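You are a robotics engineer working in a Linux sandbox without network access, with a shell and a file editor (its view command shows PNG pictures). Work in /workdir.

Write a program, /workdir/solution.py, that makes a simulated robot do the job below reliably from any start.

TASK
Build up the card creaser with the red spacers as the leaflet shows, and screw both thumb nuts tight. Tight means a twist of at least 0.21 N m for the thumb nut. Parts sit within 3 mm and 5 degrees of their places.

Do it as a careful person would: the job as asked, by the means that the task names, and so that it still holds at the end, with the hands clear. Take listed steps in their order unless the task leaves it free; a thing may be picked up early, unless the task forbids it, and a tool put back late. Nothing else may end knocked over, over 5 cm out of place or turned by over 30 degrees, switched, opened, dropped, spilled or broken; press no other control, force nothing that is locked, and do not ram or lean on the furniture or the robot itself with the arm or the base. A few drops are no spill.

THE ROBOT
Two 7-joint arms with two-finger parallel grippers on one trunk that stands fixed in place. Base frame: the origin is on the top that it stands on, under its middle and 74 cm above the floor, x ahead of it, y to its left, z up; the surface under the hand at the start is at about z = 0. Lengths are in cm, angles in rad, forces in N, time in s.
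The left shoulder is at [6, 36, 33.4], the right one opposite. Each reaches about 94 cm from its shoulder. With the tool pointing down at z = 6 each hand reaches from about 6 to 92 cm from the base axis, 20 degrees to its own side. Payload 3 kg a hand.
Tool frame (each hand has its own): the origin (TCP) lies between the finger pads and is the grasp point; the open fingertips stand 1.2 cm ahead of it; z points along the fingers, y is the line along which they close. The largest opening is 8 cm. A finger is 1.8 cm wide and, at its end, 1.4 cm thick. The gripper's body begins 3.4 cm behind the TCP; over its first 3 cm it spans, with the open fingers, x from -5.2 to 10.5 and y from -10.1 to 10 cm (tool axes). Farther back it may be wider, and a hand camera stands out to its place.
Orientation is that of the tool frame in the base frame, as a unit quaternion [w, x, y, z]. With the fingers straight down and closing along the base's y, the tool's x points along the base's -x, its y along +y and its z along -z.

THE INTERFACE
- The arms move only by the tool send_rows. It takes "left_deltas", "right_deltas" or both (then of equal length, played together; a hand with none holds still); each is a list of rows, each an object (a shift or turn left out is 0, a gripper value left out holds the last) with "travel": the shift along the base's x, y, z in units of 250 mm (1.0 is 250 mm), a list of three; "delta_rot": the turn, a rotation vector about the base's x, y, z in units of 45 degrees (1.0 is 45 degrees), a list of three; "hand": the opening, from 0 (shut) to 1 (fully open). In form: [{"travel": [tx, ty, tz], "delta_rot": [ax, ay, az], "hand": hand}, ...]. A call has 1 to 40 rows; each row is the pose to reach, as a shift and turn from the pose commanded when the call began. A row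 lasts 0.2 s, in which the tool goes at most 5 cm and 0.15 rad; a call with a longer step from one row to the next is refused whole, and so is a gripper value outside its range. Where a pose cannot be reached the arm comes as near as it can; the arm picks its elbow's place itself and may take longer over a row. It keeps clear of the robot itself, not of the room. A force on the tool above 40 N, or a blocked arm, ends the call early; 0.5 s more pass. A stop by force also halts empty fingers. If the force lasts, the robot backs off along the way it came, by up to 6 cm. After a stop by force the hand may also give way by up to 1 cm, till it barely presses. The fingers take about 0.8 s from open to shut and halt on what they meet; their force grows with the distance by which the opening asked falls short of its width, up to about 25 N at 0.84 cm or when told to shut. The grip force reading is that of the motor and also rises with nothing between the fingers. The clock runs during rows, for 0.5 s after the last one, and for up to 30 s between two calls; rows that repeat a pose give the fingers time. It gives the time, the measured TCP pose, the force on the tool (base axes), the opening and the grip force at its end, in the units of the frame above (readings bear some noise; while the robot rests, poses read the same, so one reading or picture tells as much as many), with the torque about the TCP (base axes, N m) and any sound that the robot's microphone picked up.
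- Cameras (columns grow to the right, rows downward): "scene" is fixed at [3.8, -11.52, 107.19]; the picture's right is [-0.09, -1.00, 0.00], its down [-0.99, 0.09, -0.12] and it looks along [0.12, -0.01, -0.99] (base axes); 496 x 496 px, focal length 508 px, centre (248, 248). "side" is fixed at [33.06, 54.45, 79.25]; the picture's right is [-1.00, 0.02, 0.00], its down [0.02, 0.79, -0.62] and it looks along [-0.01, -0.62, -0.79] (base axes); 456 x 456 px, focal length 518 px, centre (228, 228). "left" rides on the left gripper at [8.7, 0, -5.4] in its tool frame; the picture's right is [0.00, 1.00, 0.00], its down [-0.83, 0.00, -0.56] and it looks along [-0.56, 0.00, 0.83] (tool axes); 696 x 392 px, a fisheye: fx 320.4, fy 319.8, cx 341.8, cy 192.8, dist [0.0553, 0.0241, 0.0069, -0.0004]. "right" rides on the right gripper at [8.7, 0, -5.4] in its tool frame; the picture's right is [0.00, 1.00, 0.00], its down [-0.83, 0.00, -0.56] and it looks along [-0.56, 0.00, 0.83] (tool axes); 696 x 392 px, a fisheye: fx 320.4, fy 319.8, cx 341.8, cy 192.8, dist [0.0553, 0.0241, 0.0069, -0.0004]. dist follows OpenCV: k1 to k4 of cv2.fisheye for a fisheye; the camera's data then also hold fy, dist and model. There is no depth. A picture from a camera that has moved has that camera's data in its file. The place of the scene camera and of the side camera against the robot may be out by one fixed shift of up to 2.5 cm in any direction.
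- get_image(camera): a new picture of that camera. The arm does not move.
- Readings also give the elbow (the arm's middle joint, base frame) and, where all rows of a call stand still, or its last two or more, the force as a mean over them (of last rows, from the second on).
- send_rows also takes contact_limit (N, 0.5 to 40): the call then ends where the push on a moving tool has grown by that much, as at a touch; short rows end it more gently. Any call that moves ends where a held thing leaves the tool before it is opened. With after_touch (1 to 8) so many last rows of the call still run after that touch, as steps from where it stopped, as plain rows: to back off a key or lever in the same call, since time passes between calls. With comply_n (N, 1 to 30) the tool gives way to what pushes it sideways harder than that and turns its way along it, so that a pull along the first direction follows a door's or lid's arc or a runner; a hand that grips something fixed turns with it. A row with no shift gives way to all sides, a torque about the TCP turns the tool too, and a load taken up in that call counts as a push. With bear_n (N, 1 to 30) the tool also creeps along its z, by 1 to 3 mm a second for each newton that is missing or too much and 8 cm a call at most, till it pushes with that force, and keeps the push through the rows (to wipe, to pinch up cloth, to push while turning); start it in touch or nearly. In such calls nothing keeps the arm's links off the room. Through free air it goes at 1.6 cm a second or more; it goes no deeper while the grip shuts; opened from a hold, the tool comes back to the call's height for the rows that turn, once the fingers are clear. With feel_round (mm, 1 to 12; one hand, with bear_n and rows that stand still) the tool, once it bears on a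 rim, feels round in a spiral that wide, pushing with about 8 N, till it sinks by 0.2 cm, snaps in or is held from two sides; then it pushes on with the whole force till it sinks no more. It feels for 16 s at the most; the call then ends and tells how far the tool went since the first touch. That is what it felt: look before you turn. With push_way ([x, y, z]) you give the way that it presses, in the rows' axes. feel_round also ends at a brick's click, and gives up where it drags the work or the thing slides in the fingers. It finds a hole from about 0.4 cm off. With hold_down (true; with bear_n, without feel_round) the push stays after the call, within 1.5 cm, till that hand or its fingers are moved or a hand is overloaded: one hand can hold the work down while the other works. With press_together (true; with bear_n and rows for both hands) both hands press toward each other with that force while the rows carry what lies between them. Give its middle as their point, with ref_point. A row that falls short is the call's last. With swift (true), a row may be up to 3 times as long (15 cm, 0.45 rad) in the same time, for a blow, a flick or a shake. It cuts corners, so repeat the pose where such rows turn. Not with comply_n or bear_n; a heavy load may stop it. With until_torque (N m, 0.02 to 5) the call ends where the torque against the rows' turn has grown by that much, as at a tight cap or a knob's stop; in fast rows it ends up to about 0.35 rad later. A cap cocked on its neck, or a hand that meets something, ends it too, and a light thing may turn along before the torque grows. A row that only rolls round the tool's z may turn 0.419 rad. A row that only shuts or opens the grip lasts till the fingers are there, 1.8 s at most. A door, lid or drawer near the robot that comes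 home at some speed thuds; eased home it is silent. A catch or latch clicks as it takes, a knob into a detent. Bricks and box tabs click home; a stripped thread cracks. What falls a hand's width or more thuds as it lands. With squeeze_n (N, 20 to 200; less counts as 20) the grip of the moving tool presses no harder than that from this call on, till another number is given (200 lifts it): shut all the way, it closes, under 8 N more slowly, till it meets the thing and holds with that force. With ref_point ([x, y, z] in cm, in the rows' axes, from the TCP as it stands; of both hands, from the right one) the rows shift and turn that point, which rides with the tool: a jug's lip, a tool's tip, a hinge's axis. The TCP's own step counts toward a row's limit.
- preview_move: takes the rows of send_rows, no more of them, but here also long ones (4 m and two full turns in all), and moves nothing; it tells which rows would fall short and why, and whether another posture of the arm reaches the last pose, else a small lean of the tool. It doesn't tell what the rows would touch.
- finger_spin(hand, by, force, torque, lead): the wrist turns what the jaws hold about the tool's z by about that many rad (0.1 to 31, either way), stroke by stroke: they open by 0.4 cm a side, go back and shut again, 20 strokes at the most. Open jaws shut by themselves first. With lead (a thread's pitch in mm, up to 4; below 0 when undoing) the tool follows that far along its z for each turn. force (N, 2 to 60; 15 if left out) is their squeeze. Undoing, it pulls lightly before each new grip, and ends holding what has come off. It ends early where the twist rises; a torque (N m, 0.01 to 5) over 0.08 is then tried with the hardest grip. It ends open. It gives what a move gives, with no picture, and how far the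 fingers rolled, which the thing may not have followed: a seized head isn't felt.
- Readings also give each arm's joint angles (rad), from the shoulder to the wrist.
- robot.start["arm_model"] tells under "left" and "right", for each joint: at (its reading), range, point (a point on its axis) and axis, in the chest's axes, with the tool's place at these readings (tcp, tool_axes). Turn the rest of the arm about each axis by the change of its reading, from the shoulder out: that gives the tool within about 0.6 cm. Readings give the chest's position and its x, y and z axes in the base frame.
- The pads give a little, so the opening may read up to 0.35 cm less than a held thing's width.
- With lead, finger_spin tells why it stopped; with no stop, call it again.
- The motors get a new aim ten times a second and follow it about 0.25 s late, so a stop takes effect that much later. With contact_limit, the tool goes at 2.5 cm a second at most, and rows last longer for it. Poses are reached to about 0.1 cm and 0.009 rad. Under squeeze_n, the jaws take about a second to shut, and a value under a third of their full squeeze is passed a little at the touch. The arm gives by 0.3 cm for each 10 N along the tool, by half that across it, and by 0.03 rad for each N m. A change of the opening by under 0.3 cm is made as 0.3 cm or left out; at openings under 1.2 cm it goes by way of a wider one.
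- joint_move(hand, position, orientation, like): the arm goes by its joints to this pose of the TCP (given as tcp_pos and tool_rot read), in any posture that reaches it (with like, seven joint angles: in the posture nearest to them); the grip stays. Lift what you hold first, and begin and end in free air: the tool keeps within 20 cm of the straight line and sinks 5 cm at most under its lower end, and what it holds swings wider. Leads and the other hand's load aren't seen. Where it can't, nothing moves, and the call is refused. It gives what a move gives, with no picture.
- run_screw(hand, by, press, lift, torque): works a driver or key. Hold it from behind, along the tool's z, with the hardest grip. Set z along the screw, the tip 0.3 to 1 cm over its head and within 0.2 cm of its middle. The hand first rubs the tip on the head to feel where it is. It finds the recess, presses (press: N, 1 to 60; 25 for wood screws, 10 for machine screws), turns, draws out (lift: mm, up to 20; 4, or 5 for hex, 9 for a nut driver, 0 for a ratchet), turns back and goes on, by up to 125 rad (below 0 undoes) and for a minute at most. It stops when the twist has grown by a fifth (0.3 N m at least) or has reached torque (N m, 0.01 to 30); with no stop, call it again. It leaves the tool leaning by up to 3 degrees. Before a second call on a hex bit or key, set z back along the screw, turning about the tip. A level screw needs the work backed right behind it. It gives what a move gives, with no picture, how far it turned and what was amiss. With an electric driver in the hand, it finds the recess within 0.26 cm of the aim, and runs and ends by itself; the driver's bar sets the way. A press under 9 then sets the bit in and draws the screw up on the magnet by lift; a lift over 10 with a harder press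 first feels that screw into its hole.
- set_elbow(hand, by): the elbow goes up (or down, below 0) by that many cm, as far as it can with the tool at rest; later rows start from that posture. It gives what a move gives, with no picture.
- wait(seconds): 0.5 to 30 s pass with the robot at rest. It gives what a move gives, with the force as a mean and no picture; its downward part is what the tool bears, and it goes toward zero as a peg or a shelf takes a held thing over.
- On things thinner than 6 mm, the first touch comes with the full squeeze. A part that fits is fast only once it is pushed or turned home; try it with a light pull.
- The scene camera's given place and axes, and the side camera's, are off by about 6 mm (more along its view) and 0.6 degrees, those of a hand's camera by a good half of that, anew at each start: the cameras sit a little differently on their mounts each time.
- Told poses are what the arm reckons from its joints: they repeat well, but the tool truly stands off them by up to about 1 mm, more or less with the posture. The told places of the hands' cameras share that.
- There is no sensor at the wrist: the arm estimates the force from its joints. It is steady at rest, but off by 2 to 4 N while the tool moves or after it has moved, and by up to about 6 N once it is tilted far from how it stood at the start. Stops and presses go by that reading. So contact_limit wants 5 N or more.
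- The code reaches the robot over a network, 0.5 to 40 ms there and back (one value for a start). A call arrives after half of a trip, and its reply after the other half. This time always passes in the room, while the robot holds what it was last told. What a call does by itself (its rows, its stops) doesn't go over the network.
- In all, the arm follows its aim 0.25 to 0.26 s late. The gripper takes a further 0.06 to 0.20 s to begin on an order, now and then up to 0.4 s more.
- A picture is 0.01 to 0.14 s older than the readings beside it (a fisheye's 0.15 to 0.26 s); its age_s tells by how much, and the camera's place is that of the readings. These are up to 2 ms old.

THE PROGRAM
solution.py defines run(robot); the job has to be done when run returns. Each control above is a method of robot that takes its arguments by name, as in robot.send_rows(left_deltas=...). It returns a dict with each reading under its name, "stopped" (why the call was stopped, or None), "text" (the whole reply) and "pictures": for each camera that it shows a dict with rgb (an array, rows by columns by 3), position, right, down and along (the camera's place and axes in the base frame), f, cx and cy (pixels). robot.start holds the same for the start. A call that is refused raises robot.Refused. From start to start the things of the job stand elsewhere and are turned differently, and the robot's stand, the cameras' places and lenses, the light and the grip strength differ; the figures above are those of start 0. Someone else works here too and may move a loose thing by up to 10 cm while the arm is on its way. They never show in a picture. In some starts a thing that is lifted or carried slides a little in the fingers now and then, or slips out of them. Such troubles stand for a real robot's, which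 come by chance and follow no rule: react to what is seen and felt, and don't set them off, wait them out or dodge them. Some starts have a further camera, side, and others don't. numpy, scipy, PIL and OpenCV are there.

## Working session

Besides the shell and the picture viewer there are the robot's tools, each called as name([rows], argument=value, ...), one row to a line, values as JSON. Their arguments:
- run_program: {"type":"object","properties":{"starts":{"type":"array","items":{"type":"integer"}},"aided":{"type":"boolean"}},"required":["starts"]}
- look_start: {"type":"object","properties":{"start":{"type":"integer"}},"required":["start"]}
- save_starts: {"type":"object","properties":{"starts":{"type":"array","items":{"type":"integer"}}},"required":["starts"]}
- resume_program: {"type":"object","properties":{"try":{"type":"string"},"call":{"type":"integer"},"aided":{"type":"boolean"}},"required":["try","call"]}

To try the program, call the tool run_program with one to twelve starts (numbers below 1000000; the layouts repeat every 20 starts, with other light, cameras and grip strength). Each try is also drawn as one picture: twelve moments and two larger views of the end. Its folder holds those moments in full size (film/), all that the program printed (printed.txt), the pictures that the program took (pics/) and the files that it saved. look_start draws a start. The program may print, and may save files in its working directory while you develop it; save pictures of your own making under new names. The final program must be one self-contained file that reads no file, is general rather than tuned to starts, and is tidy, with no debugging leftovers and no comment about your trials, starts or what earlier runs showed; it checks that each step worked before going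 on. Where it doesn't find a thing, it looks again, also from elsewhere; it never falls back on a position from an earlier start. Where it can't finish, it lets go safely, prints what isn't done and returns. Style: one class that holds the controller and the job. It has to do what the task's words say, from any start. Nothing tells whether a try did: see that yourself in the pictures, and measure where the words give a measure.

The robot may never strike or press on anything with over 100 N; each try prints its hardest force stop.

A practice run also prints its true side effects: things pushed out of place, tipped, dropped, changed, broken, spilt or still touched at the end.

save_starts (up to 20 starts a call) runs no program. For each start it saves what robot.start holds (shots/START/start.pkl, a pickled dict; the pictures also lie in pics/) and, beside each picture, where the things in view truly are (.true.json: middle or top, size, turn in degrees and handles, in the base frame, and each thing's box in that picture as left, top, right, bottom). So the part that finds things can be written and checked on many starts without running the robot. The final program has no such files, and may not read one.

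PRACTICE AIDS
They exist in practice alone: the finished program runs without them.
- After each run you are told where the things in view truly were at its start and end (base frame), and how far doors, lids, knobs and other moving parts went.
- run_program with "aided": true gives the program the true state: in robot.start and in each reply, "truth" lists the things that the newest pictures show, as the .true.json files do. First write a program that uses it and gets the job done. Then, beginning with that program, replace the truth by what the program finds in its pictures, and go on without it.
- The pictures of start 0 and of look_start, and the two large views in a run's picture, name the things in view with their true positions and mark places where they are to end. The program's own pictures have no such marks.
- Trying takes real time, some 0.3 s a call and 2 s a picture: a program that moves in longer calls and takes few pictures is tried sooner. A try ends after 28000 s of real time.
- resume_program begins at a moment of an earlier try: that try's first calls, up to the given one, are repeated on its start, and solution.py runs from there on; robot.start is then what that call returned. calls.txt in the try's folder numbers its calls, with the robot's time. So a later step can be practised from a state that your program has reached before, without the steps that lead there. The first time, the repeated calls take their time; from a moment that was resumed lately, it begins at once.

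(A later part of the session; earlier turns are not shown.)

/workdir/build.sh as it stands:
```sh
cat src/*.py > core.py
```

```bash
cd /workdir; cat src/30_plan* src/35_survey*
```

```text
    # ---------------------------------------------------------------- planning

    @staticmethod
    def part_balls(part):
        """Small balls that line a part's skin."""
        shape = KINDS[part.kind]
        if part.kind == "bridge":
            rim = [(x, y) for x in np.linspace(-1, 1, 12) * (shape.reach - 0.4) for y in (-1.1, 0, 1.1)]
        else:
            angles = np.linspace(0, 2 * np.pi, int(8 * shape.radius), endpoint=False)
            rim = (shape.radius - 0.4) * np.c_[np.cos(angles), np.sin(angles)]
        levels = np.linspace(1, -1, int(shape.height / 1.1) + 1) * (shape.height / 2 - 0.4)
        points = np.array([(x, y, z) for x, y in rim for z in levels]) @ part.axes.T + part.centre
        return np.c_[points, np.full(len(points), 0.5)]

    def room_balls(self, without=None, finished=False):
        """Balls that cover the leaflet, the walls, the loose parts and the creaser, as it is or when finished."""
        if self.leaflet is None:
            return np.zeros((0, 4))
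        sheet = [(LEAFLET.lean * z + 0.5, y, z) for z in np.linspace(0.5, LEAFLET.height, 12)
                 for y in np.linspace(-1, 1, 19) * LEAFLET.half_width]
        plate = [(x, y, 0.3) for x in np.linspace(-1, 1, 10) * (PLATE[0] - 0.4)
                 for y in np.linspace(-1, 1, 15) * (PLATE[1] - 0.4)]
        plate += [(x, side * y, -0.4) for side in (1, -1) for x in (-0.8, 0, 0.8) for y in (8.0, 8.7, 9.4)]
        shafts = [self.shaft(side) + z * UP for side in (0, 1) for z in np.arange(SHAFT_TIP - PLATE[2] - 0.7, 0, -0.8)]
        walls = [self.leaflet.foot + [WALL.behind + WALL.radius, 0, 20],
                 self.base.centre + [0, -WALL.right - WALL.radius, 20]]
        groups = [(sheet @ self.leaflet.axes.T + self.leaflet.foot, 1.3), (np.array(walls), WALL.radius),
                  (plate @ self.base.axes.T + self.base.centre, 0.5), (np.array(shafts), 0.8)]
        parts = [part for part in self.parts if part is not without]
        parts += [seat for seat in self.seats if seat.filled or finished]
        return np.vstack([np.c_[points, np.full(len(points), radius)] for points, radius in groups]
                         + [self.part_balls(part) for part in parts])

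    def load_boxes(self, hand):
        """What a hand holds, as a box in its tool frame."""
        if self.held is None or self.held.hand != hand:
            return []
        balls = self.part_balls(self.held)
        return [np.c_[balls[:, :3].min(0) - 0.5, balls[:, :3].max(0) + 0.5].ravel()]

    def lay_out_seats(self):
        """Lists the places of all parts on the shafts, in the leaflet's order."""
        height = 0.0
        for kinds in STEPS:
            for side, kind in enumerate(kinds):
                sides = (side,) if len(kinds) == 2 else (0, 1)
                foot = np.mean([self.shaft(k) for k in sides], 0) + height * UP
                self.seats.append(Record(kind=kind, sides=sides, centre=foot + KINDS[kind].height / 2 * UP,
                                         axes=self.base.axes @ self.turn(UP, np.pi / 2), filled=False))
            height += KINDS[kinds[0]].height

    def fitting_axes(self, hand):
        """The tool over a shaft: its jaws close across the row of shafts, its camera is on the arm's own side."""
        yaw = self.heading(self.base.axes[:, 0])
        return self.tool_axes((yaw + np.pi / 2) % np.pi - np.pi / 2 - SIDE[hand] * np.pi / 2)

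    def serves(self, hand, side):
        """Whether a hand can work on a shaft with room to spare."""
        places = self.shaft(side) * [1, 1, 0] + np.outer([SHAFT_TIP - 3, SHAFT_TIP + 6.5], UP)
        joints, reached = self.inverse(hand, places, np.array([self.fitting_axes(hand)] * 2))
        low, high = np.transpose(self.arms[hand]["range"])
        return reached.all() and np.minimum(joints - low, high - joints).min() > 0.1

    def fitters(self, sides=(0, 1)):
        """The hands that serve all of the given shafts."""
        return [hand for hand in SIDE if all((hand, side) in self.aims for side in sides)]

    @classmethod
    def least_height(cls, tilt):
        """How low the TCP may go with fingertips and gripper clear of the table."""
        return max(PAD.ahead * np.cos(tilt) + PAD.half_width * abs(np.sin(tilt)) + 0.15,
                   0.5 - (CORNERS @ cls.tool_axes(0, tilt)[2]).min())

    @staticmethod
    def level_tilt(axes):
        """The tool's tilt at which a part stands on an end, given the part's axes in the tool frame."""
        return np.arctan(-axes[0, 2] / axes[2, 2])

    @staticmethod
    def width(kind, axes):
        """A part's width between the jaws, given its axes in the tool frame."""
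        return KINDS[kind].height if abs(axes[1, 2]) > 0.7 else 2 * KINDS[kind].radius

    @staticmethod
    def stance(kind, up):
        """How a part rests whose axis has this upward share."""
        return LYING if abs(up) < 0.995 else UPSIDE_DOWN if kind == "nut" and up < 0 else STANDING

    @classmethod
    def best_rest(cls, kind, axes):
        """The best stance that the tool can give a part with these axes in the tool frame, and its tilt for that."""
        if abs(axes[1, 2]) > 0.7:
            return LYING, 0.0
        quarters = np.arange(-4, 5) * np.pi / 2
        tilts = np.arctan2(axes[0, 2], -axes[2, 2]) + quarters
        return min((cls.stance(kind, np.cos(quarter)), tilt) for quarter, tilt in zip(quarters, tilts)
                   if RELEASE_TILTS[0] - SAFE_LEAN < tilt < RELEASE_TILTS[-1] + SAFE_LEAN)

    def fallen_choices(self, part, tilts):
        """Ways to take a part that lies or leans, across its axis or from end to end."""
        shape = KINDS[part.kind]
        choices = []
        for quarter, tilt in product(range(0, 4, 2 if shape.height < shape.radius else 1), tilts):
            yaw = self.bearing(part) + quarter * np.pi / 2
            axes = self.tool_axes(yaw, tilt).T @ part.axes
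            if part.kind == "bridge":
                holds = [part.centre + shift * part.axes[:, 0] for shift in BRIDGE_HOLDS]
            elif quarter % 2:
                holds = [part.centre] if abs(axes[1, 2]) > 0.95 else []
            else:
                holds = [part.centre - np.sign(axes[2, 2]) * max(0, shape.height / 2 - 1.1) * part.axes[:, 2]]
            choices += [(hold + lift * UP, yaw, tilt) for hold in holds for lift in (0.1, 0.35, 0.6, 0.85)
                        if hold[2] + lift > self.least_height(tilt)]
        return choices

    @classmethod
    def bite(cls, shape, shift, height, tilt):
        """How much of a standing part's side the pads cover, with the TCP at a height and shifted off its middle."""
        side = (np.outer(np.arange(0.01, shape.height, 0.02) - height, UP) - [shift, 0, 0]) @ cls.tool_axes(0, tilt)
        return 0.02 * np.sum((np.abs(side[:, 0]) < PAD.half_width) & (side[:, 2] < PAD.ahead))

    def grip_choices(self, part, search):
        """Ways to take a part, as low as the table allows: for each the TCP, the tool's yaw and its tilt."""
        if not self.upright(part):
            return self.fallen_choices(part, search.tilts)
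        shape = KINDS[part.kind]
        yaws, shifts = np.linspace(0, 2 * np.pi, search.headings, endpoint=False), search.shifts
        if part.kind == "bridge":
            yaws, shifts = self.bearing(part) + np.array([0, np.pi]), [0] if search is FROM_ABOVE else BRIDGE_HOLDS
        foot = part.centre - shape.height / 2 * UP
        choices = []
        for tilt, shift, lift in product(search.tilts, shifts, search.lifts):
            height = lift + max(self.least_height(tilt), shape.grip)
            off = 0 if part.kind == "bridge" else shift - np.sign(shift) * search.pinch
            if self.bite(shape, off, height, tilt) > (WHEEL_BITE if part.kind == "wheel" else LEAST_BITE):
                choices += [(foot + [shift * np.cos(yaw), shift * np.sin(yaw), height], yaw, tilt) for yaw in yaws]
        return choices

    def workable(self, hand, choices, width, balls, swing=0.0, aside=0.0, skew=0.0, least=(0, 0)):
        """Those of the choices that a hand reaches without touching anything, the best first.

        With aside or skew the jaws open wider and stand off to one side or askew: closing draws the part into line.
        """
        places, yaws, tilts = map(np.array, zip(*choices))
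        axes = self.tool_axes(yaws + skew, tilts)
        shift = aside * (WIDEST - JAW_PLAY - width) / 2
        places, opening = places + shift * axes[:, :, 1], WIDEST if skew else width + JAW_PLAY + 2 * abs(shift)
        backs = places - APPROACH * axes[:, :, 2]
        guards, for_arm = self.obstacles(hand, balls[:0], self.parked[self.other(hand)])
        things = np.vstack([balls, self.trunk_balls()])
        near = [group[np.linalg.norm(group[:, :3] - places.mean(0), axis=1) - group[:, 3] < 24]
                for group in (things, guards)]
        keep, gaps = np.arange(len(places)), np.full((len(places), 2), np.inf)
        for share, k in product((0, 0.25, 0.6, 1), (1, 0)):
            stops = places[keep] + share * (backs - places)[keep]
            gaps[keep, k] = np.minimum(gaps[keep, k], self.hand_gap(stops, axes[keep], opening, near[k]))
            keep = np.flatnonzero((gaps > least).all(1))
            if not len(keep):
                return []
        low, reached_low = self.inverse(hand, places[keep], axes[keep], swing)
        high, reached_high = self.inverse(hand, backs[keep], axes[keep], start=low)
        for_arm = np.vstack([for_arm, balls[balls[:, 2] + balls[:, 3] > 3]])
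        arm_gaps = np.minimum(self.arm_gap(hand, low, for_arm), self.arm_gap(hand, high, for_arm))
        spare = np.minimum(gaps[keep].min(1), arm_gaps)
        slack = np.abs(np.array([low, high])[..., None] - self.arms[hand]["range"]).min((0, 2, 3))
        off_middle = np.linalg.norm(places[keep, :2] - np.median(places[:, :2], 0), axis=1)
        scores = (np.minimum(spare, 1.5) + 4 * np.minimum(spare, 0) + 3 * np.minimum(slack, 0.3)
                  - 0.8 * np.abs(tilts[keep]) - 0.08 * np.abs(high[:, 6] + 0.6) - 0.1 * off_middle
                  - 0.5 * (places[keep, 2] - places[:, 2].min()) - 0.5 * abs(aside) - abs(skew))
        ways = [Record(hand=hand, place=places[k], axes=axes[k], yaw=yaws[k], tilt=tilts[k], skew=skew, width=width,
                       opening=opening, joints=high[n], gap=spare[n], guard=gaps[k, 1], score=scores[n])
                for n, k in enumerate(keep) if arm_gaps[n] > least[0] and reached_low[n] and reached_high[n]]
        return sorted(ways, key=lambda way: -way.score)

    def grips(self, part, hands, search=FROM_ABOVE, finished=False, bettering=True):
        """Workable grips on a part, the best first: those that end in a better stance, or else the others."""
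        balls = self.room_balls(without=part, finished=finished)
        stance, shape = self.stance(part.kind, part.axes[2, 2]), KINDS[part.kind]
        if (not bettering and shape.height < shape.radius) or (any(search.skews) and part.kind != "bridge"):
            return []
        by_width = {}
        for choice in self.grip_choices(part, search):
            axes = self.tool_axes(*choice[1:]).T @ part.axes
            if bettering == (stance == STANDING or self.best_rest(part.kind, axes)[0] < stance):
                by_width.setdefault(self.width(part.kind, axes), []).append(choice)
        grips = [grip for hand, width, *manner in product(hands, by_width, search.swings, search.asides, search.skews)
                 for grip in self.workable(hand, by_width[width], width, balls, *manner, search.least)]
        return sorted((grip for grip in grips if not self.like_turned_down(grip)), key=lambda grip: -grip.score)

    def like_turned_down(self, grip):
        """Whether this grip failed before, or two others by the same arm in the same lean."""
        alike = [bad for bad in self.turned_down
                 if grip.hand == bad.hand and np.linalg.norm(grip.place - bad.place) < 1.5
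                 and abs(grip.tilt - bad.tilt) < 0.1 and abs(grip.joints[2] - bad.joints[2]) < 0.2]
        return len(alike) > 1 or any(np.abs(grip.axes - bad.axes).max() < 0.4 for bad in alike)

    def ready(self, part, finished=False):
        """Whether a part stands where a hand that serves both shafts can take it from straight above."""
        return self.stance(part.kind, part.axes[2, 2]) == STANDING and bool(
            self.grips(part, self.fitters(), finished=finished))

    def granted(self, grip):
        """Whether the robot, which guards its own body, lets a hand get to a grip in some posture."""
        if grip.guard > 1:
            return True
        self.make_way_for(grip.hand)
        text = self.preview(grip.hand, self.rows(grip.hand, grip.place, grip.axes, step=400, roll=4))
        return "every row is in reach" in text or "another posture" in text

    def awkward_grip(self, part, finished=False):
        """The best grip by either hand, sought ever more widely until one leaves ample room."""
        best = None
        for searches in (WIDER_SEARCHES, LAST_SEARCHES):
            for bettering, search in product((True, False), searches):
                if best is None or (best.gap < AMPLE_GAP and searches is WIDER_SEARCHES):
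                    grips = self.grips(part, SIDE, search, finished, bettering)[:60]
                    better = [grip for grip in grips if best is None or grip.score > best.score]
                    best = next(filter(self.granted, better), best)
        return best

    def release(self):
        """How to let go of the held part so that it settles most gently in the best stance that it can be given."""
        held, shape = self.held, KINDS[self.held.kind]
        stance, rest = self.best_rest(held.kind, held.axes)
        balls = self.part_balls(held)[:, :3]
        ways = []
        for tilt in RELEASE_TILTS[np.abs(RELEASE_TILTS - rest) < SAFE_LEAN]:
            axes = self.tool_axes(0, tilt)
            height = max(0.4 - (balls @ axes[2]).min(), self.least_height(tilt))
            ways.append((height + axes[2] @ held.centre + abs(tilt - rest), tilt, height, axes @ held.centre))
        _, tilt, height, offset = min(ways, key=lambda way: way[0])
        axes = self.tool_axes(0, rest) @ held.axes
        if stance != LYING:
            axes = self.levelled(axes)
        return Record(tilt=tilt, height=height, offset=offset * [1, 1, 0], axes=axes,
                      middle=shape.radius if stance == LYING else shape.height / 2)

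    def open_spot(self):
        """A way to put the held part on a free spot where it is easy to take, and the part as it will rest there."""
        held, release = self.held, self.release()
        balls = self.room_balls()
        solid = np.vstack([balls, self.trunk_balls()])
        solid = solid[solid[:, 2] - solid[:, 3] < 12]
        spots = self.base.centre[:2] + np.mgrid[-10:24:2, -44:45:2].reshape(2, -1).T
        room = (np.linalg.norm(spots[:, None] - solid[:, :2], axis=2) - solid[:, 3]).min(1) - KINDS[held.kind].reach
        stretch = {hand: np.abs(np.linalg.norm(spots - self.parked[hand][1, :2], axis=1) - 52) for hand in SIDE}
        stretch = np.maximum(np.min([stretch[hand] for hand in self.fitters()], 0), stretch[held.hand])
        worth = (np.minimum(room, 4.5) - 0.3 * np.maximum(stretch - 14, 0)
                 - 0.02 * np.linalg.norm(spots - self.pose(held.hand)[0][:2], axis=1))
        makeshifts = []
        for spot in [spots[k] for k in np.argsort(-worth) if room[k] > 2][:80:2]:
            choices = [(np.r_[spot, release.height] - self.turn(UP, yaw) @ release.offset, yaw, release.tilt)
                       for yaw in np.arange(12) * np.pi / 6]
            ways = self.workable(held.hand, choices, held.width, balls)
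            for way in [way for way in ways if not self.like_turned_down(way)][:4]:
                moved = Record(kind=held.kind, centre=np.r_[spot, release.middle],
                               axes=self.turn(UP, way.yaw) @ release.axes)
                if way.gap > AMPLE_GAP and self.handy(moved):
                    return way, moved
                makeshifts.append((way, moved))
        if not makeshifts:
            self.turned_down = []
            raise Setback(f"there is no free spot for the {held.kind}")
        return max(makeshifts, key=lambda makeshift: makeshift[0].gap)

    def handy(self, part):
        """Whether a part is ready to be fitted or, if it does not stand as it should, is easy to turn."""
        if self.stance(part.kind, part.axes[2, 2]) == STANDING:
            return self.ready(part, finished=True)
        return any(grip.gap > AMPLE_GAP for grip in self.grips(part, SIDE, WIDER_SEARCHES[0]))

    # ---------------------------------------------------------------- taking stock

    def look_round(self, posts):
        """Pictures from those of the posts that each hand can get to."""
        views = []
        for hand in sorted(SIDE, key=lambda hand: SIDE[hand] * self.pose(hand)[0][1]):
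            self.make_way_for(hand)
            for post in posts:
                try:
                    self.take_post(hand, post)
                except Setback:
                    continue
                views.append(self.look(hand))
        return views

    def find_base(self, views):
        """The creaser's base with the yellow dot on its +y side. The cameras' mounts are fitted along with it."""
        yaws = np.arange(20) * np.pi / 20
        stencils = [self.stencil(*PLATE[:2], yaw) for yaw in yaws]
        for place, number in self.peaks(views, "green", PLATE[2], stencils, 0.3)[:2]:
            for yaw in (yaws[number], yaws[number] - np.pi):
                guess = Record(kind="base", centre=np.r_[place, PLATE[2] / 2], axes=self.turn(UP, yaw))
                base = self.fit(views, guess, [1, 1, 0, 0, 0, 0.1], (12, 8, 5, 3, 2), calibrate=True)
                dot = base.centre + base.axes @ [DOT.x, SHAFT_Y, PLATE[2] / 2]
                yellow = [self.likeness(self.sample(view.image, self.project(view, dot[None, None])), "yellow").item()
                          for view in views]
                if sorted(yellow)[-2] > 0.5 and np.sort(base.agreement)[-2] > 0.5:
                    return base
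        return None

    def take_aim(self, views):
        """Looks at the base from close by, to fit the mounts and to learn where each hand has each shaft."""
        views, sights = list(views), {}
        for hand in sorted(SIDE, key=lambda hand: SIDE[hand] * self.pose(hand)[0][1]):
            self.make_way_for(hand)
            axes = self.fitting_axes(hand)
            stops = [(side, self.shaft(side) * [1, 1, 0] + (SHAFT_TIP + above) * UP, axes)
                     for side in (0, 1) if self.serves(hand, side) for above in (12, 3.8)]
            for turned in self.turn(UP, np.radians([-90, 0, 90])) @ axes:
                places = self.base.centre * [1, 1, 0] + (SHAFT_TIP + 5.5) * UP + VIEW_SHIFTS @ turned[:, :2].T
                reached = self.inverse(hand, places, np.array([turned] * len(places)))[1]
                stops += [(None, place, turned) for place in places[reached][:1]]
            for side, place, axes in stops:
                try:
                    self.travel(hand, place, axes)
                except Setback:
                    continue
                views.append(self.look(hand))
                if side is not None and place[2] < SHAFT_TIP + 4:
                    sights[hand, side] = views[-1]
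        self.base = self.fit(views, self.base, [1, 1, 0, 0, 0, 0.1], (24, 16, 10, 6, 4, 2, 2), calibrate=True)
        fits = {key: self.fit([view], self.base, [0.1, 0.1, 0.1, 0, 0, 0], (3, 2)) for key, view in sights.items()}
        self.aims = {key: fit.centre - self.base.centre for key, fit in fits.items() if fit.agreement[0] > 0.3}
        if not self.fitters():
            raise Setback("no hand has a good view of both shafts")
        self.lay_out_seats()

    def wanted(self, kind):
        """How many loose parts of a kind there should be."""
        if kind == "short spacer":
            return 2
        return sum(seat.kind == kind and not seat.filled for seat in self.seats)

    def count(self, kind):
        return sum(part.kind == kind for part in self.parts)

    def missing(self):
        return {kind for kind in KINDS if kind != "short spacer" and self.count(kind) < self.wanted(kind)}

    def overlap(self, part, other):
        """Whether two parts would have to take up the same room."""
        balls = self.part_balls(part)[:, :3]
        for local in ((np.vstack([balls, part.centre]) - other.centre) @ other.axes):
            shape = KINDS[other.kind]
            aside = np.hypot(max(0, abs(local[0]) - shape.reach + shape.radius), local[1])
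            if aside < shape.radius - 0.2 and abs(local[2]) < shape.height / 2 - 0.1:
                return True
        return np.linalg.norm(part.centre - other.centre) < 0.9

    def take_in(self, candidates):
        """Keeps the best candidates that are wanted and do not overlap.

        One that still stands where it stood counts more, and one at a place where nothing could be taken less.
        """
        for part in candidates:
            letdowns = sum(np.linalg.norm(part.centre - place) < 0.6 for place in self.phantoms)
            stayed = any(old.kind == part.kind and np.linalg.norm(part.centre - old.centre) < 0.4
                         and self.upright(old) and self.upright(part) for old in self.parts)
            part.rank += -0.1 * letdowns if letdowns else 0.1 * stayed
        self.parts = []
        for part in sorted(candidates, key=lambda part: -part.rank):
            known = self.parts + [seat for seat in self.seats if seat.filled]
            if (part.merit > LEAST_MERIT and self.count(part.kind) < self.wanted(part.kind)
                    and not any(self.overlap(part, other) for other in known)):
                self.parts.append(part)

    def survey(self):
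        """Finds the base, the leaflet and all loose parts, looking from further posts if any is missing."""
        views, fallen = [], {self.last_kind}
        for posts in (LOOKOUTS, MORE_LOOKOUTS):
            views += self.look_round(posts)
            if len(views) < 2:
                continue
            if not self.seats:
                self.base = self.find_base(views)
                self.leaflet = self.base and self.find_leaflet(views)
                if self.leaflet is None:
                    continue
                self.take_aim(views)
                self.leaflet = self.find_leaflet(views) or self.leaflet
            self.take_in([part for kind, lying, propped in product(KINDS, (False, True), (False, True))
                          if self.wanted(kind) and (kind in fallen or not (lying or propped))
                          and not (lying and kind == "bridge")
                          for part in self.candidates(views, kind, lying, propped)])
            unsure = {part.kind for part in self.parts if part.rank < SURE_RANK and not self.upright(part)}
            if not self.missing() and not unsure and self.setbacks < 2:
                return
            fallen |= self.missing() | unsure
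        if not self.seats:
            raise Setback("the base or the leaflet is not to be seen")
```

```bash
cd /workdir; sh build.sh; cp core.py solution.py; cp core.py final3.py; python3 -m py_compile solution.py && echo ok; awk 'length>120' solution.py | wc -l; grep -n "^import\|^from" solution.py
```

```text
ok
0
5:from collections import namedtuple
6:from contextlib import suppress
7:from itertools import islice, product
8:from types import SimpleNamespace as Record
10:import cv2
11:import numpy as np
12:from scipy.optimize import least_squares
13:from scipy.spatial.transform import Rotation
```

run_program(starts=[192,193,194,195,196,197,198,199,200,201,202,203])

```text
start 192: the program ran to its end; ended at 1107 s after 584 calls; force stops 0; side effects: none; picture: runs/047_start192/film.png
truly, at the start (base frame, cm): steel collar middle [20.4, 13.6, 0.6], turned -108.0 degrees; creasing wheel middle [45.2, 28.6, 0.8], turned 157.0 degrees; long spacer middle [34.1, 37.7, 2.4], turned -20.0 degrees; creasing wheel middle [28.5, 17.9, 0.8], turned 143.0 degrees; steel collar middle [39.8, 8.3, 0.6], turned 57.0 degrees; steel collar middle [19.3, -38.4, 0.6], turned 30.0 degrees; rubber roller middle [31.4, -16.3, 0.8], turned -139.0 degrees; long spacer middle [31.1, -26.8, 2.4], turned -49.0 degrees; rubber roller middle [20.6, -22.7, 0.8], turned 123.0 degrees; steel collar middle [31.5, -4.6, 0.6], turned 155.0 degrees; shaft bridge middle [40.5, -0.6, 0.5], turned -76.0 degrees; thumb nut middle [11.9, 3.1, 0.9], turned -150.0 degrees; thumb nut middle [16.7, -11.1, 0.9], turned 98.0 degrees; creaser leaflet middle [58.7, -2.5, 13.3], turned -90.0 degrees
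truly, at the end (base frame, cm): steel collar middle [23.5, -5.8, 2.0], turned -123.0 degrees; creasing wheel middle [23.5, -0.1, 9.8], turned 112.0 degrees; long spacer middle [23.5, -5.9, 6.6], turned -29.0 degrees; creasing wheel middle [23.5, -0.2, 3.4], turned 128.0 degrees; steel collar middle [23.5, -0.2, 11.2], turned 12.0 degrees; steel collar middle [23.5, -5.9, 11.2], turned -121.0 degrees; rubber roller middle [23.5, -5.9, 3.4], turned -124.0 degrees; long spacer middle [23.5, -0.2, 6.6], turned -34.0 degrees; rubber roller middle [23.5, -5.9, 9.8], turned 138.0 degrees; steel collar middle [23.5, -0.2, 2.0], turned -130.0 degrees; shaft bridge middle [23.5, -3.0, 12.4], turned -90.0 degrees; thumb nut middle [23.5, -5.9, 13.8], turned 157.0 degrees; thumb nut middle [23.5, -0.2, 13.8], turned 92.0 degrees
Setback: the spacer slipped out of the fingers.
The creaser is built and both nuts are tight.

start 193: the program ran to its end; ended at 1349 s after 757 calls; force stops 0; side effects: none; picture: runs/047_start193/film.png
truly, at the start (base frame, cm): steel collar middle [12.0, 12.5, 0.6], turned -158.0 degrees; creasing wheel middle [40.6, 28.5, 0.8], turned 156.0 degrees; long spacer middle [15.9, 29.7, 2.4], turned -74.0 degrees; creasing wheel middle [32.6, 45.0, 0.8], turned -46.0 degrees; steel collar middle [26.9, 26.7, 0.6], turned 81.0 degrees; steel collar middle [17.3, -30.0, 0.6], turned 140.0 degrees; rubber roller middle [35.8, 15.7, 0.8], turned 153.0 degrees; long spacer middle [23.0, -20.0, 2.4], turned -11.0 degrees; rubber roller middle [42.0, -11.8, 0.8], turned 137.0 degrees; steel collar middle [8.2, -15.2, 0.6], turned -95.0 degrees; shaft bridge middle [31.4, 0.4, 0.5], turned -105.0 degrees; thumb nut middle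 [42.6, -0.6, 0.9], turned 144.0 degrees; thumb nut middle [12.7, -3.3, 0.9], turned -162.0 degrees; short spacer middle [25.0, 39.0, 1.6], turned -90.0 degrees; creaser leaflet middle [57.0, 17.5, 13.3], turned -87.0 degrees; short spacer middle [25.0, -25.0, 1.6], turned -90.0 degrees
truly, at the end (base frame, cm): creasing wheel middle [23.5, 9.9, 3.4], turned -126.0 degrees; long spacer middle [23.5, 4.1, 6.6], turned 104.0 degrees; creasing wheel middle [23.5, 9.9, 9.8], turned 179.0 degrees; steel collar middle [23.5, 4.2, 2.0], turned -69.0 degrees; steel collar middle [23.5, 4.1, 11.2], turned 139.0 degrees; rubber roller middle [23.5, 4.1, 3.4], turned 163.0 degrees; long spacer middle [23.5, 9.9, 6.6], turned 19.0 degrees; rubber roller middle [23.5, 4.2, 9.8], turned 136.0 degrees; steel collar middle [23.5, 9.9, 11.2], turned -71.0 degrees; shaft bridge middle [23.5, 6.9, 12.4], turned -90.0 degrees; thumb nut middle [23.5, 9.9, 13.8], turned 110.0 degrees; thumb nut middle [23.5, 4.1, 13.8], turned -47.0 degrees
Setback: the collar is not between the fingers.
The creaser is built and both nuts are tight.

start 194: the program ran to its end; ended at 1421 s after 798 calls; force stops 0; side effects: none; picture: runs/047_start194/film.png
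truly, at the start (base frame, cm): steel collar middle [21.3, -26.9, 0.6], turned 158.0 degrees; creasing wheel middle [24.3, 4.5, 0.8], turned -173.0 degrees; long spacer middle [43.0, 11.3, 2.4], turned 13.0 degrees; creasing wheel middle [31.2, 27.9, 0.8], turned -84.0 degrees; steel collar middle [33.8, -37.0, 0.6], turned 173.0 degrees; steel collar middle [12.2, -21.1, 0.6], turned 70.0 degrees; rubber roller middle [24.2, -34.9, 0.8], turned 44.0 degrees; long spacer middle [35.9, -29.6, 2.4], turned -125.0 degrees; rubber roller middle [36.2, -6.6, 0.8], turned 119.0 degrees; steel collar middle [4.6, -15.5, 0.6], turned -50.0 degrees; shaft bridge middle [33.8, -45.0, 0.5], turned -133.0 degrees; thumb nut middle [29.6, 15.0, 0.9], turned 92.0 degrees; thumb nut middle [11.7, -5.2, 0.9], turned -159.0 degrees; short spacer middle [25.0, -45.0, 1.6], turned -90.0 degrees; creaser leaflet middle [57.8, -13.7, 13.3], turned -92.0 degrees
truly, at the end (base frame, cm): steel collar middle [23.5, -10.1, 11.2], turned -6.0 degrees; creasing wheel middle [23.5, -10.1, 3.4], turned -173.0 degrees; long spacer middle [23.5, -15.8, 6.6], turned -2.0 degrees; creasing wheel middle [23.5, -10.1, 9.8], turned -130.0 degrees; steel collar middle [23.5, -15.9, 2.0], turned -61.0 degrees; steel collar middle [23.5, -10.2, 2.0], turned 10.0 degrees; rubber roller middle [23.5, -15.8, 9.8], turned 29.0 degrees; long spacer middle [23.5, -10.2, 6.6], turned -108.0 degrees; rubber roller middle [23.5, -15.9, 3.4], turned 136.0 degrees; steel collar middle [23.5, -15.9, 11.2], turned -49.0 degrees; shaft bridge middle [23.6, -13.0, 12.4], turned -90.0 degrees; thumb nut middle [23.5, -10.1, 13.8], turned -20.0 degrees; thumb nut middle [23.5, -15.8, 13.8], turned 2.0 degrees
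Setback: the roller slipped out of the fingers.
Setback: the collar is no longer where it was.
Setback: the bridge slipped out of the fingers.
The creaser is built and both nuts are tight.

start 195: the program ran to its end; ended at 1236 s after 654 calls; force stops 0; side effects: none; picture: runs/047_start195/film.png
truly, at the start (base frame, cm): steel collar middle [32.5, -13.2, 0.6], turned 74.0 degrees; creasing wheel middle [20.1, 39.2, 0.8], turned -106.0 degrees; long spacer middle [15.5, 21.0, 2.4], turned 144.0 degrees; creasing wheel middle [31.7, 34.0, 0.8], turned 111.0 degrees; steel collar middle [43.4, -6.0, 0.6], turned -71.0 degrees; steel collar middle [35.0, -5.0, 0.6], turned -62.0 degrees; rubber roller middle [11.8, -18.5, 0.8], turned -30.0 degrees; long spacer middle [26.4, -28.0, 2.4], turned 52.0 degrees; rubber roller middle [42.0, -28.9, 0.8], turned 104.0 degrees; steel collar middle [26.5, -22.0, 0.6], turned -175.0 degrees; shaft bridge middle [13.6, 2.7, 0.5], turned 65.0 degrees; thumb nut middle [31.3, 7.8, 0.9], turned 178.0 degrees; thumb nut middle [36.0, 3.1, 0.9], turned -165.0 degrees; creaser leaflet middle [58.6, -11.1, 13.3], turned -87.0 degrees; short spacer middle [25.0, 29.0, 1.6], turned -90.0 degrees
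truly, at the end (base frame, cm): steel collar middle [23.5, -5.8, 2.0], turned 75.0 degrees; creasing wheel middle [23.5, -0.2, 9.8], turned -166.0 degrees; long spacer middle [23.5, -0.2, 6.6], turned 130.0 degrees; creasing wheel middle [23.5, -0.1, 3.4], turned 43.0 degrees; steel collar middle [23.5, -0.1, 11.2], turned 4.0 degrees; steel collar middle [23.5, -0.2, 2.0], turned -92.0 degrees; rubber roller middle [23.5, -5.9, 9.8], turned -75.0 degrees; long spacer middle [23.5, -5.9, 6.6], turned 49.0 degrees; rubber roller middle [23.5, -5.8, 3.4], turned 42.0 degrees; steel collar middle [23.5, -5.9, 11.2], turned -160.0 degrees; shaft bridge middle [23.4, -3.0, 12.4], turned -90.0 degrees; thumb nut middle [23.5, -0.2, 13.8], turned 77.0 degrees; thumb nut middle [23.5, -5.8, 13.8], turned 123.0 degrees
Setback: the wheel slipped out of the fingers.
Setback: the spacer slipped out of the fingers.
The creaser is built and both nuts are tight.

start 196: the program ran to its end; ended at 2071 s after 961 calls; force stops 0; side effects: none; picture: runs/047_start196/film.png
truly, at the start (base frame, cm): steel collar middle [11.4, 22.4, 0.6], turned -65.0 degrees; creasing wheel middle [40.7, 17.9, 0.8], turned -73.0 degrees; long spacer middle [20.4, 26.4, 2.4], turned -164.0 degrees; creasing wheel middle [31.3, 22.0, 0.8], turned -84.0 degrees; steel collar middle [41.6, -14.0, 0.6], turned 32.0 degrees; steel collar middle [39.4, -6.7, 0.6], turned -105.0 degrees; rubber roller middle [25.2, -21.4, 0.8], turned -138.0 degrees; long spacer middle [32.3, -26.1, 2.4], turned 89.0 degrees; rubber roller middle [12.6, -4.3, 0.8], turned -56.0 degrees; steel collar middle [27.2, 10.3, 0.6], turned 153.0 degrees; shaft bridge middle [8.6, -12.3, 0.5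], turned 10.0 degrees; thumb nut middle [35.9, -13.9, 0.9], turned 34.0 degrees; thumb nut middle [34.0, -19.4, 0.9], turned 98.0 degrees; creaser leaflet middle [57.9, 1.6, 13.3], turned -96.0 degrees; short spacer middle [25.0, 29.0, 1.6], turned -90.0 degrees; short spacer middle [25.0, -35.0, 1.6], turned -90.0 degrees
truly, at the end (base frame, cm): steel collar middle [5.5, 2.3, 1.4], turned -158.0 degrees; creasing wheel middle [23.5, -0.1, 9.8], turned -108.0 degrees; long spacer middle [23.5, -5.9, 6.6], turned -149.0 degrees; creasing wheel middle [23.5, -0.2, 3.4], turned -101.0 degrees; steel collar middle [23.5, -0.1, 11.2], turned 107.0 degrees; steel collar middle [23.5, -5.8, 2.0], turned -45.0 degrees; rubber roller middle [23.5, -5.8, 9.8], turned -123.0 degrees; long spacer middle [23.5, -0.2, 6.6], turned 105.0 degrees; rubber roller middle [23.5, -5.9, 3.4], turned 27.0 degrees; steel collar middle [23.5, -0.1, 2.0], turned 134.0 degrees; shaft bridge middle [8.6, -12.3, 0.5], turned 10.0 degrees; thumb nut middle [35.9, -13.9, 0.9], turned 34.0 degrees; thumb nut middle [34.0, -19.4, 0.9], turned 98.0 degrees
Setback: the collar slipped out of the fingers.
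Setback: the wheel slipped out of the fingers.
Setback: the collar slipped out of the fingers.
Setback: no hand gets at a collar.
Setback: no hand gets at a collar.
Setback: no hand gets at a collar.
Setback: no hand gets at a collar.
Setback: no hand gets at a collar.
Setback: no hand gets at a collar.
Setback: no hand gets at a collar.
Setback: no hand gets at a collar.
Setback: no hand gets at a collar.
Setback: no hand gets at a collar.
Setback: no hand gets at a collar.
Not done: collar, bridge, nut, nut

start 197: the program ran to its end; ended at 1167 s after 614 calls; force stops 0; side effects: none; picture: runs/047_start197/film.png
truly, at the start (base frame, cm): steel collar middle [29.7, 9.7, 0.6], turned -66.0 degrees; creasing wheel middle [11.9, -10.0, 0.8], turned 84.0 degrees; long spacer middle [20.6, 14.6, 2.4], turned 45.0 degrees; creasing wheel middle [34.6, 18.5, 0.8], turned 124.0 degrees; steel collar middle [31.6, -15.2, 0.6], turned -82.0 degrees; steel collar middle [36.2, -24.1, 0.6], turned 118.0 degrees; rubber roller middle [35.1, -46.8, 0.8], turned 178.0 degrees; long spacer middle [41.1, -18.2, 2.4], turned -58.0 degrees; rubber roller middle [34.3, 1.6, 0.8], turned 150.0 degrees; steel collar middle [37.3, 11.1, 0.6], turned -91.0 degrees; shaft bridge middle [8.1, 10.3, 0.5], turned 104.0 degrees; thumb nut middle [41.8, -12.2, 0.9], turned -120.0 degrees; thumb nut middle [3.5, -10.7, 0.9], turned 110.0 degrees; creaser leaflet middle [56.4, -5.1, 13.3], turned -91.0 degrees; short spacer middle [25.0, -35.0, 1.6], turned -90.0 degrees
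truly, at the end (base frame, cm): steel collar middle [23.5, -0.2, 2.0], turned -67.0 degrees; creasing wheel middle [23.5, -0.1, 9.8], turned 9.0 degrees; long spacer middle [23.5, -0.1, 6.6], turned 30.0 degrees; creasing wheel middle [23.5, -0.2, 3.4], turned 123.0 degrees; steel collar middle [23.5, -5.9, 2.0], turned -7.0 degrees; steel collar middle [23.5, -5.8, 11.2], turned 134.0 degrees; rubber roller middle [23.5, -5.9, 9.8], turned -77.0 degrees; long spacer middle [23.5, -5.8, 6.6], turned 2.0 degrees; rubber roller middle [23.5, -5.9, 3.4], turned 179.0 degrees; steel collar middle [23.5, -0.1, 11.2], turned -136.0 degrees; shaft bridge middle [23.5, -3.0, 12.4], turned -90.0 degrees; thumb nut middle [23.5, -0.1, 13.8], turned -142.0 degrees; thumb nut middle [23.5, -5.8, 13.8], turned -151.0 degrees
Setback: the collar is not between the fingers.
The creaser is built and both nuts are tight.

start 198: the program ran to its end; ended at 1178 s after 639 calls; force stops 0; side effects: none; picture: runs/047_start198/film.png
truly, at the start (base frame, cm): steel collar middle [29.2, 10.2, 0.6], turned -13.0 degrees; creasing wheel middle [10.0, 12.8, 0.8], turned 152.0 degrees; long spacer middle [35.5, 16.0, 2.4], turned 167.0 degrees; creasing wheel middle [44.8, 20.8, 0.8], turned 169.0 degrees; steel collar middle [38.9, -30.2, 0.6], turned -73.0 degrees; steel collar middle [12.6, 4.1, 0.6], turned -179.0 degrees; rubber roller middle [37.9, -18.6, 0.8], turned -123.0 degrees; long spacer middle [14.5, -23.5, 2.4], turned -128.0 degrees; rubber roller middle [26.1, -27.6, 0.8], turned 75.0 degrees; steel collar middle [3.1, -19.0, 0.6], turned 75.0 degrees; shaft bridge middle [31.3, -5.4, 0.5], turned 113.0 degrees; thumb nut middle [42.7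, 0.3, 0.9], turned 7.0 degrees; thumb nut middle [10.3, -12.4, 0.9], turned 155.0 degrees; creaser leaflet middle [58.3, -6.3, 13.3], turned -88.0 degrees; short spacer middle [25.0, -45.0, 1.6], turned -90.0 degrees
truly, at the end (base frame, cm): steel collar middle [23.5, -10.1, 2.0], turned -8.0 degrees; creasing wheel middle [23.5, -10.1, 9.8], turned 16.0 degrees; long spacer middle [23.5, -10.2, 6.6], turned 153.0 degrees; creasing wheel middle [23.5, -10.1, 3.4], turned 108.0 degrees; steel collar middle [23.5, -15.9, 2.0], turned -65.0 degrees; steel collar middle [23.5, -10.1, 11.2], turned -148.0 degrees; rubber roller middle [23.5, -15.8, 3.4], turned -122.0 degrees; long spacer middle [23.5, -15.8, 6.6], turned 169.0 degrees; rubber roller middle [23.5, -15.8, 9.8], turned 30.0 degrees; steel collar middle [23.5, -15.9, 11.2], turned -22.0 degrees; shaft bridge middle [23.5, -13.0, 12.4], turned 90.0 degrees; thumb nut middle [23.5, -10.1, 13.8], turned -156.0 degrees; thumb nut middle [23.5, -15.8, 13.8], turned -24.0 degrees
Setback: the collar is no longer where it was.
The creaser is built and both nuts are tight.

start 199: the program ran to its end; ended at 1664 s after 836 calls; force stops 0; side effects: none; picture: runs/047_start199/film.png
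truly, at the start (base frame, cm): steel collar middle [4.2, 21.7, 0.6], turned 2.0 degrees; creasing wheel middle [13.9, 8.7, 0.8], turned 133.0 degrees; long spacer middle [20.4, 39.0, 2.4], turned -86.0 degrees; creasing wheel middle [31.0, 36.2, 0.8], turned -5.0 degrees; steel collar middle [30.1, 22.9, 0.6], turned -4.0 degrees; steel collar middle [36.8, -16.6, 0.6], turned -99.0 degrees; rubber roller middle [14.5, -13.2, 0.8], turned 90.0 degrees; long spacer middle [28.9, -32.0, 2.4], turned 105.0 degrees; rubber roller middle [40.6, -34.8, 0.8], turned 148.0 degrees; steel collar middle [32.0, -2.0, 0.6], turned -76.0 degrees; shaft bridge middle [36.5, 9.6, 0.5], turned 21.0 degrees; thumb nut middle [37.2, -22.0, 0.9], turned -84.0 degrees; thumb nut middle [13.7, -0.8, 0.9], turned 74.0 degrees; creaser leaflet middle [57.4, -1.0, 13.3], turned -88.0 degrees; short spacer middle [25.0, 39.0, 1.6], turned -90.0 degrees
truly, at the end (base frame, cm): steel collar middle [23.5, 4.1, 11.2], turned 62.0 degrees; creasing wheel middle [23.5, 9.8, 9.8], turned 110.0 degrees; long spacer middle [23.5, 4.1, 6.6], turned 33.0 degrees; creasing wheel middle [23.5, 9.8, 3.4], turned -164.0 degrees; steel collar middle [23.5, 4.1, 2.0], turned -13.0 degrees; steel collar middle [23.5, 9.8, 11.2], turned -69.0 degrees; rubber roller middle [23.5, 4.2, 3.4], turned 122.0 degrees; long spacer middle [23.5, 9.9, 6.6], turned 180.0 degrees; rubber roller middle [23.5, 4.1, 9.8], turned -152.0 degrees; steel collar middle [23.5, 9.8, 2.0], turned -121.0 degrees; shaft bridge middle [23.5, 6.9, 12.4], turned -90.0 degrees; thumb nut middle [23.5, 9.8, 13.8], turned -145.0 degrees; thumb nut middle [23.5, 4.1, 13.8], turned -73.0 degrees
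Setback: the wheel is no longer where it was.
Setback: the collar is no longer where it was.
Setback: no hand gets at a collar.
Setback: the collar is no longer where it was.
Setback: the collar is no longer where it was.
The creaser is built and both nuts are tight.

start 200: the program ran to its end; ended at 1085 s after 621 calls; force stops 0; side effects: none; picture: runs/047_start200/film.png
truly, at the start (base frame, cm): steel collar middle [15.7, 0.8, 0.6], turned 99.0 degrees; creasing wheel middle [17.5, 22.4, 0.8], turned 59.0 degrees; long spacer middle [38.2, 26.4, 2.4], turned -80.0 degrees; creasing wheel middle [32.6, 14.7, 0.8], turned -110.0 degrees; steel collar middle [33.4, -7.4, 0.6], turned 88.0 degrees; steel collar middle [25.2, 13.5, 0.6], turned 100.0 degrees; rubber roller middle [40.4, -9.9, 0.8], turned -103.0 degrees; long spacer middle [29.6, -45.7, 2.4], turned 34.0 degrees; rubber roller middle [30.6, -14.4, 0.8], turned 89.0 degrees; steel collar middle [9.5, -24.1, 0.6], turned -140.0 degrees; shaft bridge middle [35.4, -23.8, 0.5], turned 29.0 degrees; thumb nut middle [13.7, -14.2, 0.9], turned -8.0 degrees; thumb nut middle [33.0, -36.5, 0.9], turned -2.0 degrees; creaser leaflet middle [57.3, -10.5, 13.3], turned -90.0 degrees; short spacer middle [25.0, -35.0, 1.6], turned -90.0 degrees
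truly, at the end (base frame, cm): steel collar middle [23.5, -5.9, 2.0], turned -96.0 degrees; creasing wheel middle [23.5, -0.2, 9.8], turned 74.0 degrees; long spacer middle [23.5, -0.2, 6.6], turned -79.0 degrees; creasing wheel middle [23.5, -0.1, 3.4], turned -109.0 degrees; steel collar middle [23.5, -0.2, 2.0], turned 57.0 degrees; steel collar middle [23.5, -0.1, 11.2], turned 71.0 degrees; rubber roller middle [23.5, -5.8, 9.8], turned -44.0 degrees; long spacer middle [23.5, -5.9, 6.6], turned -146.0 degrees; rubber roller middle [23.5, -5.8, 3.4], turned 106.0 degrees; steel collar middle [23.5, -5.8, 11.2], turned 47.0 degrees; shaft bridge middle [23.5, -3.0, 12.4], turned 90.0 degrees; thumb nut middle [23.5, -0.1, 13.8], turned -85.0 degrees; thumb nut middle [23.5, -5.8, 13.8], turned -77.0 degrees
The creaser is built and both nuts are tight.

start 201: the program ran to its end; ended at 1542 s after 824 calls; force stops 0; side effects: none; picture: runs/047_start201/film.png
truly, at the start (base frame, cm): steel collar middle [31.4, 37.9, 0.6], turned 99.0 degrees; creasing wheel middle [6.8, 12.4, 0.8], turned -142.0 degrees; long spacer middle [26.6, 27.3, 2.4], turned -90.0 degrees; creasing wheel middle [44.9, 43.7, 0.8], turned -177.0 degrees; steel collar middle [30.4, 21.7, 0.6], turned 65.0 degrees; steel collar middle [11.8, -18.0, 0.6], turned 159.0 degrees; rubber roller middle [32.6, -29.4, 0.8], turned -173.0 degrees; long spacer middle [24.4, -14.2, 2.4], turned 86.0 degrees; rubber roller middle [37.4, -0.4, 0.8], turned -109.0 degrees; steel collar middle [37.6, 25.9, 0.6], turned -167.0 degrees; shaft bridge middle [38.6, 12.1, 0.5], turned 113.0 degrees; thumb nut middle [47.0, 26.4, 0.9], turned 103.0 degrees; thumb nut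 middle [21.3, -8.1, 0.9], turned -55.0 degrees; creaser leaflet middle [58.4, -3.3, 13.3], turned -87.0 degrees; short spacer middle [25.0, 39.0, 1.6], turned -90.0 degrees
truly, at the end (base frame, cm): steel collar middle [23.5, 4.1, 11.2], turned 144.0 degrees; creasing wheel middle [23.5, 9.9, 9.8], turned -142.0 degrees; long spacer middle [23.5, 4.1, 6.6], turned -61.0 degrees; creasing wheel middle [23.5, 9.9, 3.4], turned -117.0 degrees; steel collar middle [23.5, 9.8, 2.0], turned 169.0 degrees; steel collar middle [23.5, 9.9, 11.2], turned -141.0 degrees; rubber roller middle [23.5, 4.2, 9.8], turned 172.0 degrees; long spacer middle [23.5, 9.8, 6.6], turned 102.0 degrees; rubber roller middle [23.5, 4.1, 3.4], turned -104.0 degrees; steel collar middle [23.5, 4.1, 2.0], turned 163.0 degrees; shaft bridge middle [23.6, 7.0, 12.4], turned 90.0 degrees; thumb nut middle [23.5, 4.2, 13.8], turned -31.0 degrees; thumb nut middle [23.5, 9.9, 13.8], turned -143.0 degrees
Setback: the roller is not between the fingers.
Setback: the bridge is no longer where it was.
Setback: the bridge is no longer where it was.
Setback: the bridge is no longer where it was.
The creaser is built and both nuts are tight.

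start 202: the program ran to its end; ended at 1264 s after 721 calls; force stops 0; side effects: none; picture: runs/047_start202/film.png
truly, at the start (base frame, cm): steel collar middle [14.0, 25.5, 0.6], turned -2.0 degrees; creasing wheel middle [24.6, 36.1, 0.8], turned -89.0 degrees; long spacer middle [9.6, 16.6, 2.4], turned 30.0 degrees; creasing wheel middle [33.7, 12.0, 0.8], turned -99.0 degrees; steel collar middle [31.9, 32.8, 0.6], turned 162.0 degrees; steel collar middle [10.9, 9.8, 0.6], turned 177.0 degrees; rubber roller middle [35.7, -18.4, 0.8], turned -170.0 degrees; long spacer middle [39.3, -28.4, 2.4], turned -113.0 degrees; rubber roller middle [11.4, -12.3, 0.8], turned -103.0 degrees; steel collar middle [36.2, -41.8, 0.6], turned 82.0 degrees; shaft bridge middle [24.4, 18.9, 0.5], turned -75.0 degrees; thumb nut middle [28.5, -15.3, 0.9], turned 134.0 degrees; thumb nut middle [16.7, -22.4, 0.9], turned -21.0 degrees; creaser leaflet middle [56.2, -9.7, 13.3], turned -102.0 degrees; short spacer middle [25.0, -35.0, 1.6], turned -90.0 degrees
truly, at the end (base frame, cm): steel collar middle [23.5, -5.8, 11.2], turned 95.0 degrees; creasing wheel middle [23.5, -0.2, 9.8], turned -22.0 degrees; long spacer middle [23.5, -5.9, 6.6], turned -15.0 degrees; creasing wheel middle [23.5, -0.1, 3.4], turned -101.0 degrees; steel collar middle [23.5, -0.2, 2.0], turned 137.0 degrees; steel collar middle [23.5, -0.2, 11.2], turned -124.0 degrees; rubber roller middle [23.5, -5.9, 3.4], turned 152.0 degrees; long spacer middle [23.5, -0.1, 6.6], turned 128.0 degrees; rubber roller middle [23.5, -5.8, 9.8], turned -14.0 degrees; steel collar middle [23.5, -5.9, 2.0], turned -99.0 degrees; shaft bridge middle [23.5, -3.1, 12.4], turned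 -90.0 degrees; thumb nut middle [23.5, -0.2, 13.8], turned 59.0 degrees; thumb nut middle [23.5, -5.9, 13.8], turned -176.0 degrees
Setback: the wheel is no longer where it was.
The creaser is built and both nuts are tight.

start 203: the program ran to its end; ended at 1409 s after 803 calls; force stops 0; side effects: none; picture: runs/047_start203/film.png
truly, at the start (base frame, cm): steel collar middle [41.3, 19.4, 0.6], turned -127.0 degrees; creasing wheel middle [27.6, 32.1, 0.8], turned 101.0 degrees; long spacer middle [36.1, 33.4, 2.4], turned -144.0 degrees; creasing wheel middle [7.7, 13.4, 0.8], turned 117.0 degrees; steel collar middle [30.7, 15.4, 0.6], turned 135.0 degrees; steel collar middle [12.9, 6.1, 0.6], turned -104.0 degrees; rubber roller middle [41.7, -9.9, 0.8], turned -161.0 degrees; long spacer middle [31.6, -24.6, 2.4], turned -59.0 degrees; rubber roller middle [42.8, -22.6, 0.8], turned -51.0 degrees; steel collar middle [32.1, -11.8, 0.6], turned 39.0 degrees; shaft bridge middle [42.1, 1.6, 0.5], turned -63.0 degrees; thumb nut middle [28.6, -1.9, 0.9], turned -93.0 degrees; thumb nut middle [31.5, 23.9, 0.9], turned 13.0 degrees; creaser leaflet middle [58.8, 12.8, 13.3], turned -92.0 degrees
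truly, at the end (base frame, cm): steel collar middle [23.5, 9.8, 11.2], turned -68.0 degrees; creasing wheel middle [23.5, 9.8, 9.8], turned 161.0 degrees; long spacer middle [23.5, 4.2, 6.6], turned -160.0 degrees; creasing wheel middle [23.5, 9.9, 3.4], turned -109.0 degrees; steel collar middle [23.5, 9.9, 2.0], turned -134.0 degrees; steel collar middle [23.5, 4.1, 2.0], turned 120.0 degrees; rubber roller middle [23.5, 4.2, 3.4], turned -127.0 degrees; long spacer middle [23.5, 9.8, 6.6], turned -29.0 degrees; rubber roller middle [23.5, 4.2, 9.8], turned -47.0 degrees; steel collar middle [23.5, 4.1, 11.2], turned 39.0 degrees; shaft bridge middle [23.6, 6.9, 12.4], turned 90.0 degrees; thumb nut middle [23.5, 4.1, 13.8], turned 129.0 degrees; thumb nut middle [23.5, 9.8, 13.8], turned -95.0 degrees
Setback: the roller is not between the fingers.
Setback: the bridge is no longer where it was.
Setback: the bridge is no longer where it was.
The creaser is built and both nuts are tight.
```

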